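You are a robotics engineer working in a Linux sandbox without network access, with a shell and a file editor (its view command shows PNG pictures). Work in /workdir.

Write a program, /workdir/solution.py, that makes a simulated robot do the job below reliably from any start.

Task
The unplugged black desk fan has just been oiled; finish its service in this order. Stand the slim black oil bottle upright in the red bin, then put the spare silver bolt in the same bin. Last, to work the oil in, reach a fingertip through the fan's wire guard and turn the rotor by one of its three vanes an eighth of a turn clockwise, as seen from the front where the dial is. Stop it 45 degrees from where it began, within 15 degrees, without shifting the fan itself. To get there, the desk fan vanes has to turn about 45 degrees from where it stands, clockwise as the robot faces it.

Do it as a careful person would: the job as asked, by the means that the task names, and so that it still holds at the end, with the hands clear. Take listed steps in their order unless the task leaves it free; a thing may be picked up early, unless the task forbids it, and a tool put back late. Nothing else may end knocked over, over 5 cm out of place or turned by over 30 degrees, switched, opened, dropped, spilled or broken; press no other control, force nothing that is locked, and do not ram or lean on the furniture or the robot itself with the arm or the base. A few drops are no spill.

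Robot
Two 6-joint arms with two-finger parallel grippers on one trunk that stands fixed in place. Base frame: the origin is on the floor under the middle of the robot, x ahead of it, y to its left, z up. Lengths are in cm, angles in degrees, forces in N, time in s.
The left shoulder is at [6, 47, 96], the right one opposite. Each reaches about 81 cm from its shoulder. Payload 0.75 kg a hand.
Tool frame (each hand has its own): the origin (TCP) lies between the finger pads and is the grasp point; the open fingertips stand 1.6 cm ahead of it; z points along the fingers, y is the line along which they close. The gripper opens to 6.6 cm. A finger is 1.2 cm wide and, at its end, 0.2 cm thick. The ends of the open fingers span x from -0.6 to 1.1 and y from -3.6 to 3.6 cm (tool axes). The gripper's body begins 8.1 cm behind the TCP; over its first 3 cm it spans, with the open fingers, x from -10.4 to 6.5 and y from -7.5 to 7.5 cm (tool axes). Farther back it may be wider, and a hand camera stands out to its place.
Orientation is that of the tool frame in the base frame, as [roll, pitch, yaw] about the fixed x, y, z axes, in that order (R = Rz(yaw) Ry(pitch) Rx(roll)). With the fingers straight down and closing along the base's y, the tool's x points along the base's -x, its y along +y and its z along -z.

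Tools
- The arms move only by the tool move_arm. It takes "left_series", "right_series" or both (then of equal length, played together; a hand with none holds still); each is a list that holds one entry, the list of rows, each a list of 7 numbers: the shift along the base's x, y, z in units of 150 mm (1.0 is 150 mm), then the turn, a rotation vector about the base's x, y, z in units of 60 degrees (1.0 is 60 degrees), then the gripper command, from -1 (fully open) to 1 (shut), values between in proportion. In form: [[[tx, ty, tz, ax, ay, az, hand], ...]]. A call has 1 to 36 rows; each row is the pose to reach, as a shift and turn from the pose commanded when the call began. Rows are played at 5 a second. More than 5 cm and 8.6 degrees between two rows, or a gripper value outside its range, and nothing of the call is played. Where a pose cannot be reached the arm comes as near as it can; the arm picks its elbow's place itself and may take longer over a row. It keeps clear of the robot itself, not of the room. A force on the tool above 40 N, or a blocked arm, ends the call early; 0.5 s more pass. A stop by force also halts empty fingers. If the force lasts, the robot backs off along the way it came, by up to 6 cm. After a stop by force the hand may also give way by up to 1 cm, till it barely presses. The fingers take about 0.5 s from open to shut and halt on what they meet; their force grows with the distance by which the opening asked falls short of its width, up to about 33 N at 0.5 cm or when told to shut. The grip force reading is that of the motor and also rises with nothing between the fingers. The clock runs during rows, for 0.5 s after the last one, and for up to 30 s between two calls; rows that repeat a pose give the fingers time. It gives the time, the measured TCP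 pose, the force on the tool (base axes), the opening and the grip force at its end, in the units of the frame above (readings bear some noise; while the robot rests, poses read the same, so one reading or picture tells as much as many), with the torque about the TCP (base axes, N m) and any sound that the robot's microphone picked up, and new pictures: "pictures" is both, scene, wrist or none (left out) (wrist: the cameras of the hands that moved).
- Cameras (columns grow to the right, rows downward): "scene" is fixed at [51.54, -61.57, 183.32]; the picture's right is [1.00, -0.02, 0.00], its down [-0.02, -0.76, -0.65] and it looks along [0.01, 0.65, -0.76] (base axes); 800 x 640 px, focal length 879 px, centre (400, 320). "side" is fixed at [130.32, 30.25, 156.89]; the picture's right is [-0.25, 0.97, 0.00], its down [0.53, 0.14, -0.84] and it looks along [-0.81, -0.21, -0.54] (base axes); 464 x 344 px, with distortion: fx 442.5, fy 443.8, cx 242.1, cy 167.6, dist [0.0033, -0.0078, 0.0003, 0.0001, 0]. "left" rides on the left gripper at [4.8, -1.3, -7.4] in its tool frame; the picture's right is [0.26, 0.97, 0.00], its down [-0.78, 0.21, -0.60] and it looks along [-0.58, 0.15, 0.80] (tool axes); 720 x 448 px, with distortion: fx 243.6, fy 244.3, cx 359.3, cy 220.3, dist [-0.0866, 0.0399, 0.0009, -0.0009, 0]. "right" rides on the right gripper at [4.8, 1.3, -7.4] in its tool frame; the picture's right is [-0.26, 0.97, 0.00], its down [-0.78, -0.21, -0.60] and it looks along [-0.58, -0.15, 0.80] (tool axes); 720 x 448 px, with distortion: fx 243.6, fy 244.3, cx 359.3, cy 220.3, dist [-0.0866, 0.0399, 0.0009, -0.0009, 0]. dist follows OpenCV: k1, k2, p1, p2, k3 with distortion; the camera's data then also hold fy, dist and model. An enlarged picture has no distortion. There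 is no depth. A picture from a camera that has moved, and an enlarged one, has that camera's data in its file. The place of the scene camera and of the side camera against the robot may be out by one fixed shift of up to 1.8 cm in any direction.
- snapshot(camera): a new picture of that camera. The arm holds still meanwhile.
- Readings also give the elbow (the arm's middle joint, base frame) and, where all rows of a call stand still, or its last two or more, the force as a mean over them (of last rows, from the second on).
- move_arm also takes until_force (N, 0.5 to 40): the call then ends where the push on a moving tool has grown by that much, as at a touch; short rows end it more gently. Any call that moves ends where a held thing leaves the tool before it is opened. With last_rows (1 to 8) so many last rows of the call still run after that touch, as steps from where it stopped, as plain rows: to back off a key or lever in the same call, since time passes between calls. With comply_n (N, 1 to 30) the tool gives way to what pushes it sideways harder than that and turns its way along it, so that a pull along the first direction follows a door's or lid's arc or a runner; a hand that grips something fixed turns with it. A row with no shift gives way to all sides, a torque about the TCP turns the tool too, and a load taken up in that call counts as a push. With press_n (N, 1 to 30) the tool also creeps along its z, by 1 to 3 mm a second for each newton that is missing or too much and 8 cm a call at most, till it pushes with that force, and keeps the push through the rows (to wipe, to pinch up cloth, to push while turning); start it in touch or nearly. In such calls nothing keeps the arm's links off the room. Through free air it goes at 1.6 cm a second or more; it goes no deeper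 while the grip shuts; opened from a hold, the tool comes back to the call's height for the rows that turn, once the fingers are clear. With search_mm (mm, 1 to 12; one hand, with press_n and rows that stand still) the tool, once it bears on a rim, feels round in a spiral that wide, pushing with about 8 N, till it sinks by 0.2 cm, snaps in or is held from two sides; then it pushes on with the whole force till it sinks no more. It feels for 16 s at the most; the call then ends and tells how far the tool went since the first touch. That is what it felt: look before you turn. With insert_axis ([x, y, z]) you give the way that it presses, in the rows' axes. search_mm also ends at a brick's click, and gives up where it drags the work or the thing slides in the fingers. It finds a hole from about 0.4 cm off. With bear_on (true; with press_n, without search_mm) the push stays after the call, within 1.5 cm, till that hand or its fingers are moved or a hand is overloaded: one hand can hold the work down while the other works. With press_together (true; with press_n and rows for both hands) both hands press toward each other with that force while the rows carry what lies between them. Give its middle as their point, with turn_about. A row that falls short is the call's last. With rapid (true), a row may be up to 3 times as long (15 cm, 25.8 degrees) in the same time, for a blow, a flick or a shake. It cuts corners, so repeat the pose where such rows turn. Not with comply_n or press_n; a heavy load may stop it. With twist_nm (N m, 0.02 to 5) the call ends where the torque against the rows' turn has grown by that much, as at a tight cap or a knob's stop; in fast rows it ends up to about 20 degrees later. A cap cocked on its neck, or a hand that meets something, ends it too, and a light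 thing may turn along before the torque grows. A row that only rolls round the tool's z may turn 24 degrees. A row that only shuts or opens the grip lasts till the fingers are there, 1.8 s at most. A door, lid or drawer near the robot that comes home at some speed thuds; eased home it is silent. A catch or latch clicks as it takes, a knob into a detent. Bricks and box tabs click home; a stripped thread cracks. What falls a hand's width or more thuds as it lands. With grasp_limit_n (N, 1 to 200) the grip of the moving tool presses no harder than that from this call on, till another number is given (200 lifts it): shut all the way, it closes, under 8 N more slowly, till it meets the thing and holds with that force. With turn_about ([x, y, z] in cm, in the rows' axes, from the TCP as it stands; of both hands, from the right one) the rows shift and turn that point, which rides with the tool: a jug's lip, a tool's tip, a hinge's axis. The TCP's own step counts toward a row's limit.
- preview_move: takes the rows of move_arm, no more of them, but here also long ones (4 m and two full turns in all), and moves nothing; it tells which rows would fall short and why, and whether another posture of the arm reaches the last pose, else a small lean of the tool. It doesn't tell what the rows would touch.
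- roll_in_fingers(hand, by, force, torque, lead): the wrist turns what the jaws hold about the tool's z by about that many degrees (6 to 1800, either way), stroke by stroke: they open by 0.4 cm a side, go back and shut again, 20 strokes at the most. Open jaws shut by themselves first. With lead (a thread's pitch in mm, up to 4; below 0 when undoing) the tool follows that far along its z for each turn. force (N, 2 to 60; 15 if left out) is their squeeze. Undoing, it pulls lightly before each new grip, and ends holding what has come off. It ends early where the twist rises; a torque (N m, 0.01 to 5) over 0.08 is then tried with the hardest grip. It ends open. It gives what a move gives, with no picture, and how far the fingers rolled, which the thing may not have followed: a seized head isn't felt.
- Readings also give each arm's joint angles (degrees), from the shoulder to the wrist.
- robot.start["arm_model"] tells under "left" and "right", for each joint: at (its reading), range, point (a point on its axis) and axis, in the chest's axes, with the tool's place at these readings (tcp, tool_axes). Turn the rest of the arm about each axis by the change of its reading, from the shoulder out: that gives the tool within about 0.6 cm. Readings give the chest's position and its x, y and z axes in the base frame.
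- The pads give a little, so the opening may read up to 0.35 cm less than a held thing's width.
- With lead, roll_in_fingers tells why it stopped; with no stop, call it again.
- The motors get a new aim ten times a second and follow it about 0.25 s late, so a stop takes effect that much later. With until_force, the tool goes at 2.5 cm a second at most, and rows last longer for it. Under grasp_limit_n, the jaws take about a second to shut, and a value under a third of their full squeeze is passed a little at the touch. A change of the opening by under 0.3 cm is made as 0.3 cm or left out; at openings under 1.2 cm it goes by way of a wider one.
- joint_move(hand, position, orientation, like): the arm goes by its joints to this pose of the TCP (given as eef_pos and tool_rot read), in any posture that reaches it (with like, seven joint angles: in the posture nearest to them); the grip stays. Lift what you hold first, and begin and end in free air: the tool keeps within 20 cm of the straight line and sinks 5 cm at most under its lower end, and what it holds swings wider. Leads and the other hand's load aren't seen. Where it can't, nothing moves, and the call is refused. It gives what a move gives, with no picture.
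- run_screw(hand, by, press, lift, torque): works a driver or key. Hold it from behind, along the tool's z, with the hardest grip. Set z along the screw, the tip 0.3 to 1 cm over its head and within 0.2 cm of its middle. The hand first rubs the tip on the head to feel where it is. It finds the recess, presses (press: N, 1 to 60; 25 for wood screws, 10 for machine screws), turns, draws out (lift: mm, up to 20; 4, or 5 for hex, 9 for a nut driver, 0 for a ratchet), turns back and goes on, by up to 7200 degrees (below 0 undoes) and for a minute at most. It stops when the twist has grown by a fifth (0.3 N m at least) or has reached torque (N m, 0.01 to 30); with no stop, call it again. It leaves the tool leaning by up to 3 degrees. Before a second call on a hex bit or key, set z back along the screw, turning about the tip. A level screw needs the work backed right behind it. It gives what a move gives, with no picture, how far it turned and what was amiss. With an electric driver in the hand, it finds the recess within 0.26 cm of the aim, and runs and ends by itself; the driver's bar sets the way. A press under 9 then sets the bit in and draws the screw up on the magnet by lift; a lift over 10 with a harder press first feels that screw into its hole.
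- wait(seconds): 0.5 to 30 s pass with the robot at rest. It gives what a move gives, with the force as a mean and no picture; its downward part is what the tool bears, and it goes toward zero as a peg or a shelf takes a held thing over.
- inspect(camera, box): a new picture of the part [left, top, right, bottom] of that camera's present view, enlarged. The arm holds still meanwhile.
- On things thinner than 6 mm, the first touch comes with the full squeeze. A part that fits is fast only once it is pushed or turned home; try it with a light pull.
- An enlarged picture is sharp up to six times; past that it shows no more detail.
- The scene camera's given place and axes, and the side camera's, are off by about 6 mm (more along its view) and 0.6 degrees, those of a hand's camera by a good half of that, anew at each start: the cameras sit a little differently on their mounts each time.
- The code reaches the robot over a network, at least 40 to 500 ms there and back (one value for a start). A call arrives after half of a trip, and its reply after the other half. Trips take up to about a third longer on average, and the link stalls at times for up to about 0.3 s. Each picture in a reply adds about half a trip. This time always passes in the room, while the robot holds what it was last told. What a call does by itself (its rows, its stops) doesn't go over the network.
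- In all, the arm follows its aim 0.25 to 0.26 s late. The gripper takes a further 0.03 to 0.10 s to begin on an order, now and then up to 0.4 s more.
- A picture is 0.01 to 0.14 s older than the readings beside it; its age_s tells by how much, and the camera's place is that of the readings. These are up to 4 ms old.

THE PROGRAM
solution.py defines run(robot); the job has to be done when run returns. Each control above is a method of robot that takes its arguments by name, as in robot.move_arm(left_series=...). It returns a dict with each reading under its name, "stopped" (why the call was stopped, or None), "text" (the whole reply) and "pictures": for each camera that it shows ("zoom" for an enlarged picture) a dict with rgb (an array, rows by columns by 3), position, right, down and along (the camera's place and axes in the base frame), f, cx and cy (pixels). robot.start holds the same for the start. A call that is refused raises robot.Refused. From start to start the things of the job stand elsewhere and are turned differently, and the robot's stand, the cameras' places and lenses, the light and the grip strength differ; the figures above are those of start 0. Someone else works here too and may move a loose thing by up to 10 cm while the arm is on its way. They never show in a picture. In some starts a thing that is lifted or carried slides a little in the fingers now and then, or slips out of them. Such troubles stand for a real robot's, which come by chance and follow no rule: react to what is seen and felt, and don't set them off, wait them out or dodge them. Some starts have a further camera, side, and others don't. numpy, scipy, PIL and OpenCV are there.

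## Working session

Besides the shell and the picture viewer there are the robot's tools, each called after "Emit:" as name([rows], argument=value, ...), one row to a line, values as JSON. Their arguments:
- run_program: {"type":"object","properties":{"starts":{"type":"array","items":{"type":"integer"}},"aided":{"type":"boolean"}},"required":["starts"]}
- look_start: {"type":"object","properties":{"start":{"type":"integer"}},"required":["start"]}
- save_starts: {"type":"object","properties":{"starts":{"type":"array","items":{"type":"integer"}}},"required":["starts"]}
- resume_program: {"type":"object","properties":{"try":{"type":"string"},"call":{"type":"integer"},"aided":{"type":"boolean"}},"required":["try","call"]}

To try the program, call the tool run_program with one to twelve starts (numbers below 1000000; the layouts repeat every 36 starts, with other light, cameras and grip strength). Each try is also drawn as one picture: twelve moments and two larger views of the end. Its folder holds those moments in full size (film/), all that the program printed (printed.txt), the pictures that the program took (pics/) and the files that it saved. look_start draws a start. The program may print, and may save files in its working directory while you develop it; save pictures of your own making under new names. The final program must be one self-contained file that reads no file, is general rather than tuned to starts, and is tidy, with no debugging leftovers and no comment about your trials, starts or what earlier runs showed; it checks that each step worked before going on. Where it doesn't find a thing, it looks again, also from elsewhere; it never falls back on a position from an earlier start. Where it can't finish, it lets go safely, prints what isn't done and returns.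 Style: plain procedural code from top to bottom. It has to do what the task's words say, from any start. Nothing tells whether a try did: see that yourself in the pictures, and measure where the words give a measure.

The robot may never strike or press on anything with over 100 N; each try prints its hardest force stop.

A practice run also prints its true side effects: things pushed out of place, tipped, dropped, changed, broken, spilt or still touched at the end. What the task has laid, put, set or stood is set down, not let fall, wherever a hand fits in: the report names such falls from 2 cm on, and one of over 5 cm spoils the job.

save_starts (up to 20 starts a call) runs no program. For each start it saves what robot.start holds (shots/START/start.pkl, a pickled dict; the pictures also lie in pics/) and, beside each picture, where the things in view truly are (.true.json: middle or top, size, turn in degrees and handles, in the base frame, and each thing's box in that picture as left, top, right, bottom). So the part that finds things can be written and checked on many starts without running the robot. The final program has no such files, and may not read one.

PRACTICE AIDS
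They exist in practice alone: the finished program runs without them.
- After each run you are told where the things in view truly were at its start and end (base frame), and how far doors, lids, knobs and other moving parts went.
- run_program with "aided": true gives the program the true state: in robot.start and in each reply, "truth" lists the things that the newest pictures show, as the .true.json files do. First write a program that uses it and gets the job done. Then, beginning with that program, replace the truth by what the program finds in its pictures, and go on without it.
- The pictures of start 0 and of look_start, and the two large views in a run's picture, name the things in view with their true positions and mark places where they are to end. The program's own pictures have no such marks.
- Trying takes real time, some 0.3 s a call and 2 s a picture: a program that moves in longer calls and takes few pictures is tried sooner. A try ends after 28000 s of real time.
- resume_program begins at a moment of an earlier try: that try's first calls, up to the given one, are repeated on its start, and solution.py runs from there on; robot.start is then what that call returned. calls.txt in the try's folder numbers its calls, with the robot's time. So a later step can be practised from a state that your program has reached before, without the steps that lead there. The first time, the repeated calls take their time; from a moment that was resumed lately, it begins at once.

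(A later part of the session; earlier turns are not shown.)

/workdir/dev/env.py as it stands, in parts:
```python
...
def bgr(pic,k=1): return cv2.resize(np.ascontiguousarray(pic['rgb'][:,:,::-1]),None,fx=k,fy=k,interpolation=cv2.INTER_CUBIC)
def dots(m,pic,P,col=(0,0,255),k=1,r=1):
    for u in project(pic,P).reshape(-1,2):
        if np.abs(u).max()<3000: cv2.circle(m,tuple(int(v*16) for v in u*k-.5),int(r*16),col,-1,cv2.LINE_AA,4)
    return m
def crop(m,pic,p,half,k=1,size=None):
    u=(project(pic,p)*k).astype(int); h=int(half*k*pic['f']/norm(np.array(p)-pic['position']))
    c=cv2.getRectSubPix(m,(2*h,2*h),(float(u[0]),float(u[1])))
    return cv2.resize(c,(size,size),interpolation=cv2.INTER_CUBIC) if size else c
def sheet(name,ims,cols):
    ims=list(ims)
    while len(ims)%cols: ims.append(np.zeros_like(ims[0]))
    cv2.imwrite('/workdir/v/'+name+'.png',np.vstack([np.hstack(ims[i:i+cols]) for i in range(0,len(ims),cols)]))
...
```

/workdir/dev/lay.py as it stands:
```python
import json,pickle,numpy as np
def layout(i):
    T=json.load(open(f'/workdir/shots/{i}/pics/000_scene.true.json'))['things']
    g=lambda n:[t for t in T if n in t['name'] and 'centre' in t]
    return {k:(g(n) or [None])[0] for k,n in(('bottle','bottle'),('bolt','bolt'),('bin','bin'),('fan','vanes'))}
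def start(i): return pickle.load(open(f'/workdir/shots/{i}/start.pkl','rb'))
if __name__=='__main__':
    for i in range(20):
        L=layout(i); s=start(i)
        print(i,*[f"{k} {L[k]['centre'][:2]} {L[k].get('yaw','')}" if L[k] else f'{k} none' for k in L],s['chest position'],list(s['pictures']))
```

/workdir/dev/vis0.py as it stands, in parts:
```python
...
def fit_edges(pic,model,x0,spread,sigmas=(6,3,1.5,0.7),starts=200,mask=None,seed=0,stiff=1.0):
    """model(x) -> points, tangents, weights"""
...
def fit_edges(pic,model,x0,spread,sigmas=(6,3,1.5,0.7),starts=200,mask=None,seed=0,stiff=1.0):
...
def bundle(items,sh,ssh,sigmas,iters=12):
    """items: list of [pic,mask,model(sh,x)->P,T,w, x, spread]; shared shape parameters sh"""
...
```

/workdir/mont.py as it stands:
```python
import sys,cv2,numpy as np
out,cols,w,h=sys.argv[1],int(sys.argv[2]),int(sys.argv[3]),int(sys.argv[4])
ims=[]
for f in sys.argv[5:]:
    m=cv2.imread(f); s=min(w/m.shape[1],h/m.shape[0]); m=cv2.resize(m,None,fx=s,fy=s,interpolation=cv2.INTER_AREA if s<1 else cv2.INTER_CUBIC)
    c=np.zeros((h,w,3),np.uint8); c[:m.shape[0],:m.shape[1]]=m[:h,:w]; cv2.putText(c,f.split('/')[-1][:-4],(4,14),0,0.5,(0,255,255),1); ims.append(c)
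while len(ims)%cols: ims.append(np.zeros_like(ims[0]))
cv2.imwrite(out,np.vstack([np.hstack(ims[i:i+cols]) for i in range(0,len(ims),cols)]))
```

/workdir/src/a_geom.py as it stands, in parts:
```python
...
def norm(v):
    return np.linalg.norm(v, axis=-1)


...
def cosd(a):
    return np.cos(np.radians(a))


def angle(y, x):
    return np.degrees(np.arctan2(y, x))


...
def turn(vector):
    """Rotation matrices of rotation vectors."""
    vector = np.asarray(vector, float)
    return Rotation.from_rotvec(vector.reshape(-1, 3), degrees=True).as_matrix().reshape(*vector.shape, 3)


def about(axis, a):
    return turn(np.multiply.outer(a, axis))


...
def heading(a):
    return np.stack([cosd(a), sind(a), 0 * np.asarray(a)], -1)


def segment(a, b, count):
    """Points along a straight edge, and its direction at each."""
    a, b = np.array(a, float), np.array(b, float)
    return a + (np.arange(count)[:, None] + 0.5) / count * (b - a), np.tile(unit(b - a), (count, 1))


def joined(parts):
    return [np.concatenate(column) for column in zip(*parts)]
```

View /workdir/v/m.png

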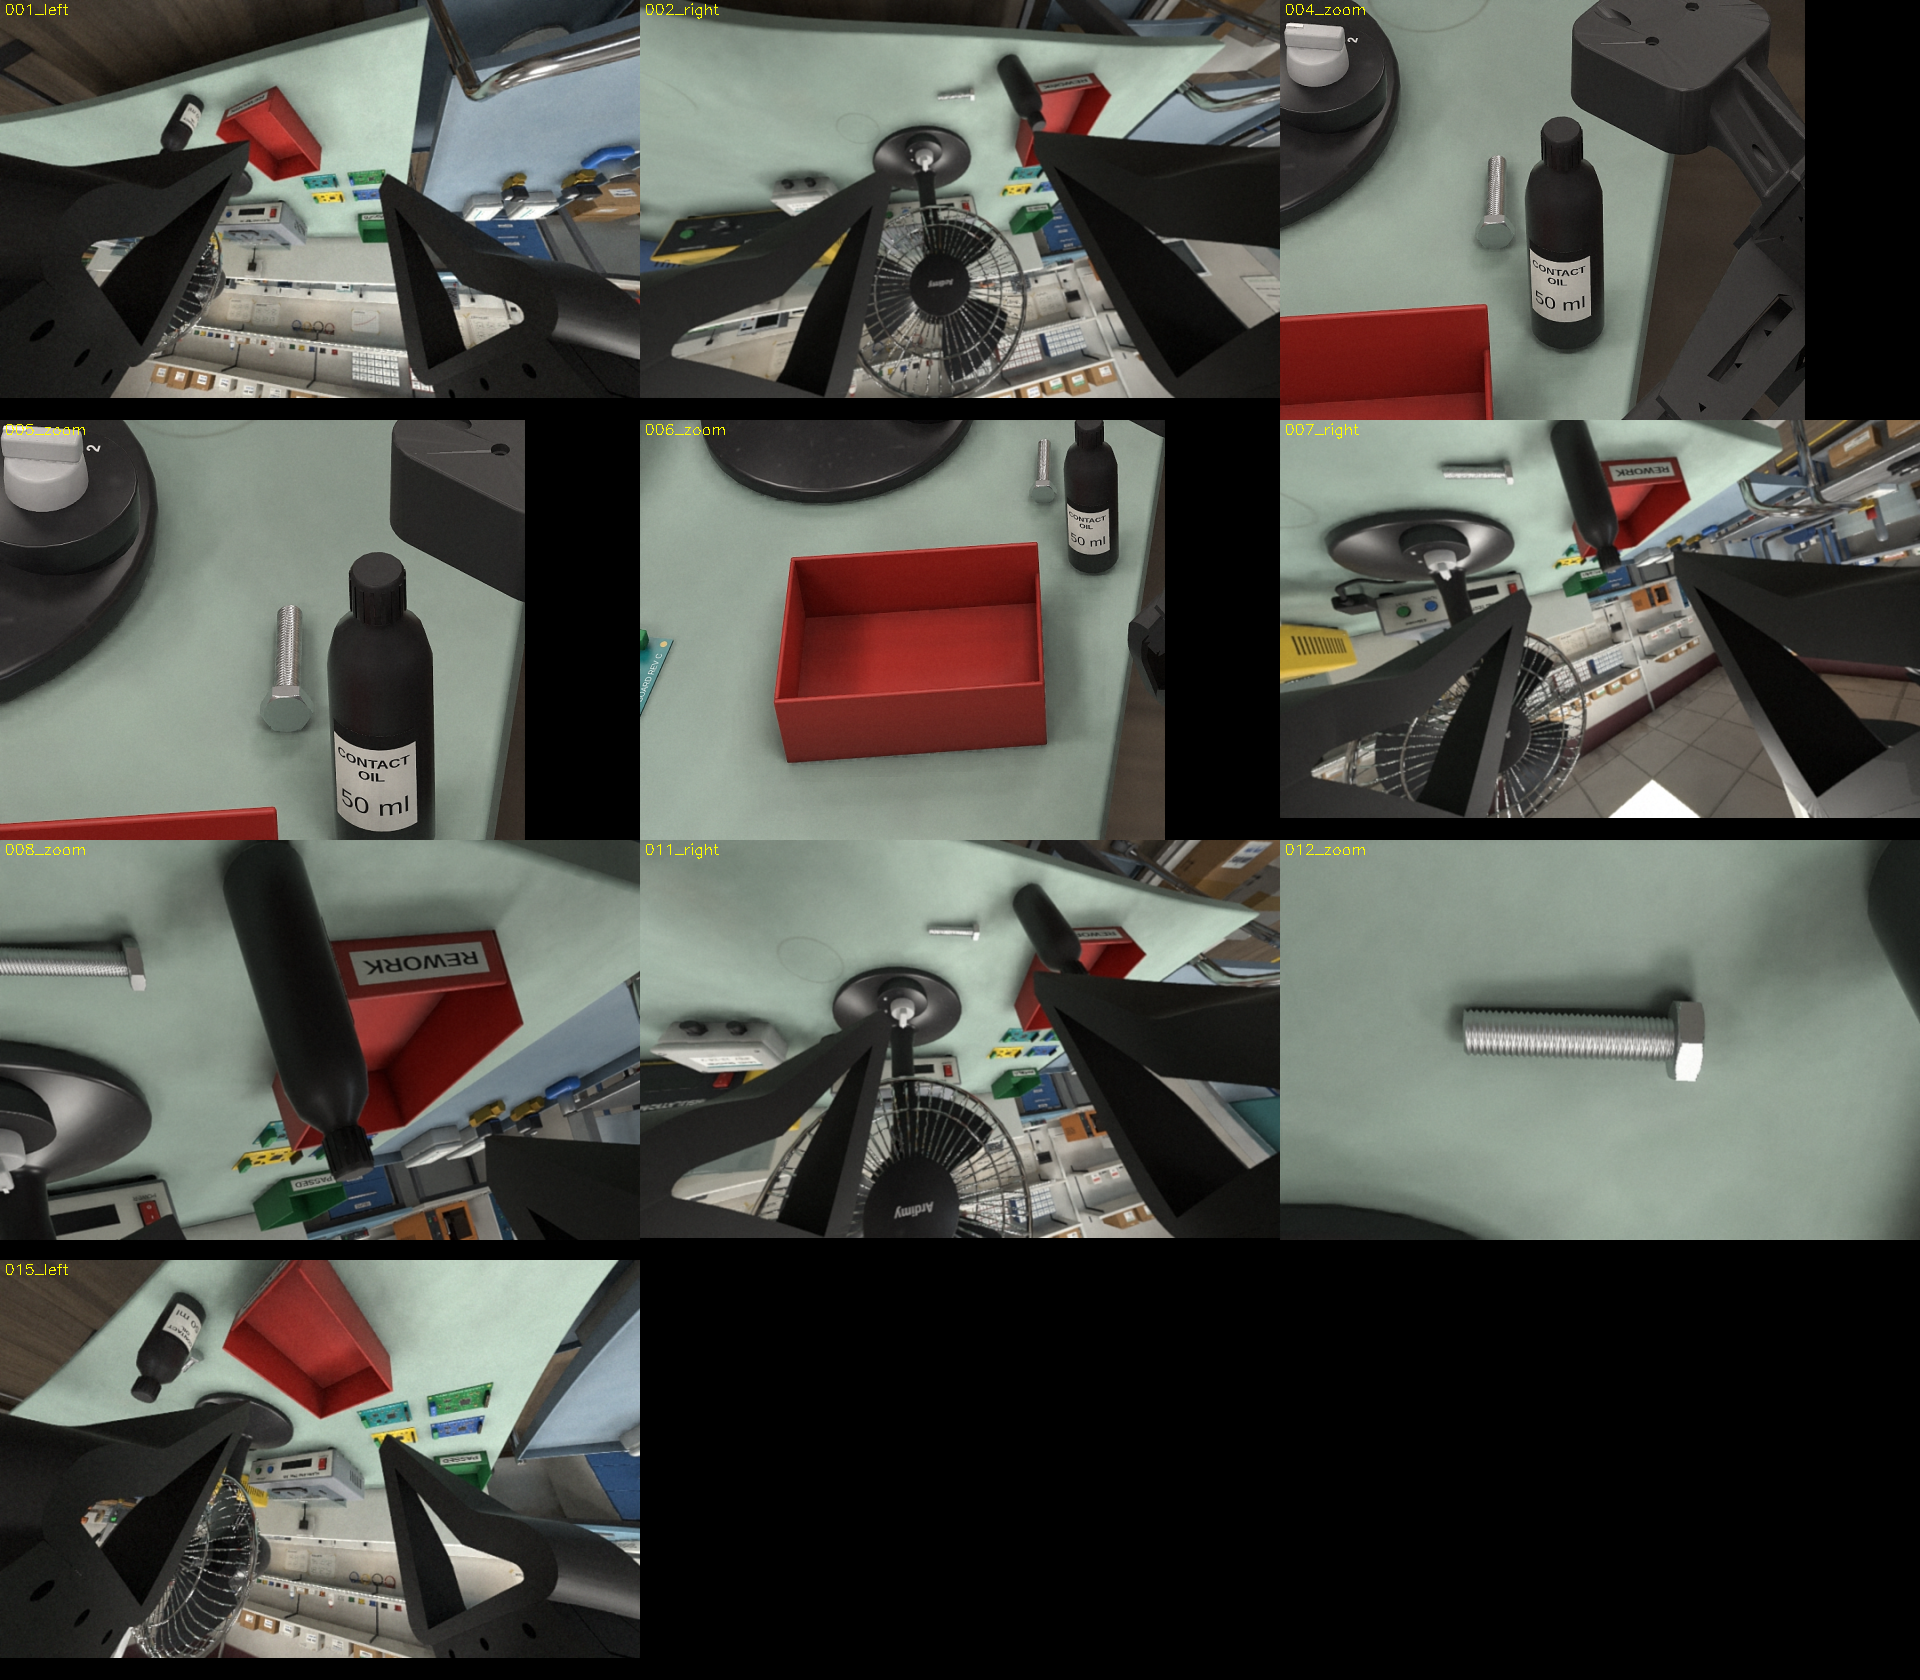

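```bash
cd /workdir
cat > dev/shape.py <<'E'
from env import *
import vis0
def turned_edges(profile,eye):
    profile=np.array(profile,float); toward,far=angle(eye[1],eye[0]),norm(eye[:2])
    rise,swell=np.diff(profile,axis=0).T
    def facing(k,a): return rise[k]*(far*cosd(a-toward)-profile[k,1])-swell[k]*(eye[2]-profile[k,0])
    parts=[]
    for k,((h0,r0),(h1,r1)) in enumerate(zip(profile,profile[1:])):
        if rise[k]>0.05:
            c=np.clip((r0+swell[k]*(eye[2]-h0)/rise[k])/far,-1,1); half=np.degrees(np.arccos(c))
            for a in(toward-half,toward+half):
                n=NS[k]; P,T=segment(r0*heading(a)+h0*Z,r1*heading(a)+h1*Z,n); parts.append((P,T,np.full(n,float(abs(c)<1))))
        if k>0:
            a=np.arange(0,360,15.); convex=rise[k-1]*swell[k]-swell[k-1]*rise[k]<0
            parts.append((r0*heading(a)+h0*Z,heading(a+90),1.0*convex*(facing(k-1,a)*facing(k,a)<0)))
    return joined(parts)
def bin_edges(s,eye):
    a,b,H,low,t=s; parts=[]
    def add(p,q,w,n=12): parts.append((*segment(p,q,n),np.full(n,float(w))))
    for k in(-1,1):
        for d in(0,t):
            add((k*(a-d),-b,H),(k*(a-d),b,H),1,16); h=H if k==FRONT*-1 else low
            add((-a,k*(b-d),h),(a,k*(b-d),h),1)
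        add((k*a,-b,0),(k*a,b,0),k*eye[0]>a,16); add((-a,k*b,0),(a,k*b,0),k*eye[1]>b)
        for j in(-1,1): add((k*a,j*b,0),(k*a,j*b,H),k*eye[0]>a or j*eye[1]>b,6)
    return joined(parts)
FRONT=-1
logs=[(i,e) for i in(13,0,3,5) for e in pickle.load(open(f'../runs/016_start{i}/log.pkl','rb'))]
def tpose(i,name):
    t=lay.layout(i)[name]; c=np.array(t['centre'],float)
    if name=='bolt': return np.r_[c[:2],85.85],about(Z,t['yaw'])@about(Y,-90)
    return np.r_[c[:2],85],about(Z,t['yaw'])
def go(name,tags,edges,sh,ssh,spread):
    items=[]
    for i,(tag,cam,v,_,_) in logs:
        if tag not in tags: continue
        p,R=tpose(i,name)
        def mod(sh,x,p=p,R=R,v=v):
            p2,R2=p+x[3:],turn(x[:3])@R; P,T,w=edges(sh,(v['position']-p2)@R2); return P@R2.T+p2,T@R2.T,w
        x,sc=fit_edges(v,lambda x:mod(sh,x),spread,(16,8,4,2),300,v.get('free',1))
        items.append([v,v.get('free'),mod,x,np.array(spread)]); print(i,tag,cam,x,'%.2f'%sc)
    sh=vis0.bundle(items,sh,np.array(ssh),(3,2,1.2),8); ims=[]
    for v,_,mod,x,_ in items:
        P,T,w=mod(sh,x); ims.append(crop(dots(bgr(v,2),v,P[w>0],(0,255,255),2,2),v,P.mean(0),{'bolt':4.5,'bottle':9,'bin':13}[name],2,420))
    sheet(name,ims,5); return sh
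if __name__=='__main__':
    NS=[0,20,4,4,0,4,0]
    go('bottle',('bottle','bottlez'),lambda s,e:turned_edges([(0,0),(0,s[0]),(s[1],s[0]),(s[2],s[3]),(s[4],s[5]),(s[4],s[6]),(13,s[6]),(13,0)],e),[1.75,9.2,10.3,1.5,11.3,.8,.95],[.05,.5,.5,.2,.3,.1,.1],[2,2,2,1.2,1.2,1.2])
    NS=[0,20,0,3,0]
    go('bolt',('bolt','boltz'),lambda s,e:turned_edges([(-2.9,0),(-2.9,s[0]),(s[1],s[0]),(s[1],s[2]),(2.9,s[2]),(2.9,0)],e),[.5,2.2,.93],[.1,.2,.1],[2,2,2,1.2,1.2,1.2])
    go('bin',('bin','survey'),bin_edges,[5.6,7.9,6,3.6,.3],[.2,.2,.1,.6,.1],[2,2,2,1.2,1.2,1.2])
E
cd dev && python shape.py && python ../mont.py ../v/m.png 1 2100 840 ../v/bottle.png ../v/bolt.png
```

```text
13 bottle scene [-0.61  0.31  0.   -1.28  1.29  0.09] 1.42
13 bottle right [-2.41 -7.2   0.01  0.93 -0.3   1.43] 0.87
13 bottlez right [-2.78 -5.32  0.09  0.83 -0.69 -0.78] 1.20
0 bottle right [-9.76  3.61 -0.04 -0.71 -1.01  1.14] 0.87
0 bottlez right [ 0.28 -6.77  0.19  0.66  0.08 -0.68] 1.23
3 bottle right [-1.84 -6.61  0.02 -0.39  2.31  0.88] 0.78
3 bottlez right [-8.06 -3.19  0.22 -1.11  0.64 -2.19] 0.88
5 bottle right [ 0.71 -0.21 -0.01  0.5   0.2   0.89] 0.85
5 bottlez right [ 0.39  1.24  0.01 -0.3  -0.2  -1.13] 1.00
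3 [ 1.76  9.   10.03  1.54 11.4   0.59  0.92] [1.61 0.96 1.4  1.05 1.51 0.88 1.09 0.89 1.15]
2 [ 1.78  8.93 10.02  1.55 11.38  0.57  0.93] [1.51 0.89 1.24 0.99 1.42 0.81 1.1  0.86 1.05]
1.2 [ 1.8   8.9  10.05  1.55 11.36  0.59  0.94] [1.44 0.79 1.07 0.92 1.24 0.7  1.   0.81 0.95]
13 bolt scene [ 4.58  0.57  0.84 -0.89  0.27 -1.28] 0.74
13 bolt right [-3.65 -0.55  4.65 -0.45 -0.85 -0.22] 0.81
13 boltz right [ 0.78 -0.56  8.09  0.68 -0.1  -1.5 ] 0.71
0 bolt right [-0.74 -0.27  4.92  2.01  1.53 -3.77] 0.71
0 boltz right [ 0.9   0.35  1.44  0.68  0.13 -1.03] 0.72
3 bolt right [-4.27  1.25  5.81  0.2  -3.04 -1.31] 0.87
3 boltz right [-9.77  2.31  4.81  1.8  -2.48 -2.65] 1.12
5 bolt right [ 2.13  5.86 -1.22  0.01 -0.58 -1.1 ] 0.56
5 boltz right [-1.26 -3.71 -0.87  1.08 -0.05 -1.82] 0.76
3 [0.52 2.27 0.94] [0.89 0.97 0.82 0.88 0.83 0.91 1.19 0.73 0.76]
2 [0.51 2.24 0.93] [0.76 0.81 0.7  0.65 0.71 0.81 1.22 0.5  0.75]
1.2 [0.5  2.24 0.92] [0.67 0.67 0.63 0.51 0.6  0.75 1.28 0.53 0.69]
13 survey left [-8.02 -4.81 -4.31  0.69  0.85  0.05] 0.57
13 survey right [ 6.37 -6.74 15.97  1.57  0.36 -3.7 ] 0.47
13 bin scene [-0.82  0.18 -0.34 -1.57  2.27  1.3 ] 1.47
13 bin left [-2.72  0.71  3.94 -0.22 -0.24  0.23] 1.27
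0 survey left [-3.71  1.17 -2.42  1.79  1.4  -5.05] 1.04
0 survey right [ 2.8  -2.89  1.32 -0.32 -3.44 -2.89] 0.25
0 bin left [ 2.36 -1.24 -0.35  0.17  0.8  -0.04] 1.33
3 survey left [  1.38 -12.62   5.67   2.12   0.48  -5.34] 0.80
3 survey right [ 2.9   0.12  1.51  0.55 -7.78 -1.1 ] 0.50
3 bin left [-1.51 -0.69  2.25  0.31 -0.04  0.02] 1.36
5 survey left [-4.55  1.05 -1.61 -0.53 -1.22  0.51] 1.30
5 survey right [ 1.07  0.75 -1.78  0.54 -0.67 -1.11] 0.96
5 bin left [-3.09  1.04 -0.65 -0.28 -0.74  0.36] 1.50
3 [5.64 7.88 5.81 3.18 0.01] [1.38 0.75 2.06 1.53 1.17 0.4  1.62 1.   0.74 1.68 1.56 1.02 1.98]
2 [5.65 7.9  5.85 3.17 0.01] [1.38 0.61 1.81 1.46 1.15 0.39 1.52 1.01 0.65 1.6  1.49 0.98 1.88]
1.2 [5.65 7.91 5.85 3.13 0.  ] [1.35 0.49 1.77 1.35 1.15 0.37 1.44 1.02 0.56 1.48 1.33 0.93 1.68]
```

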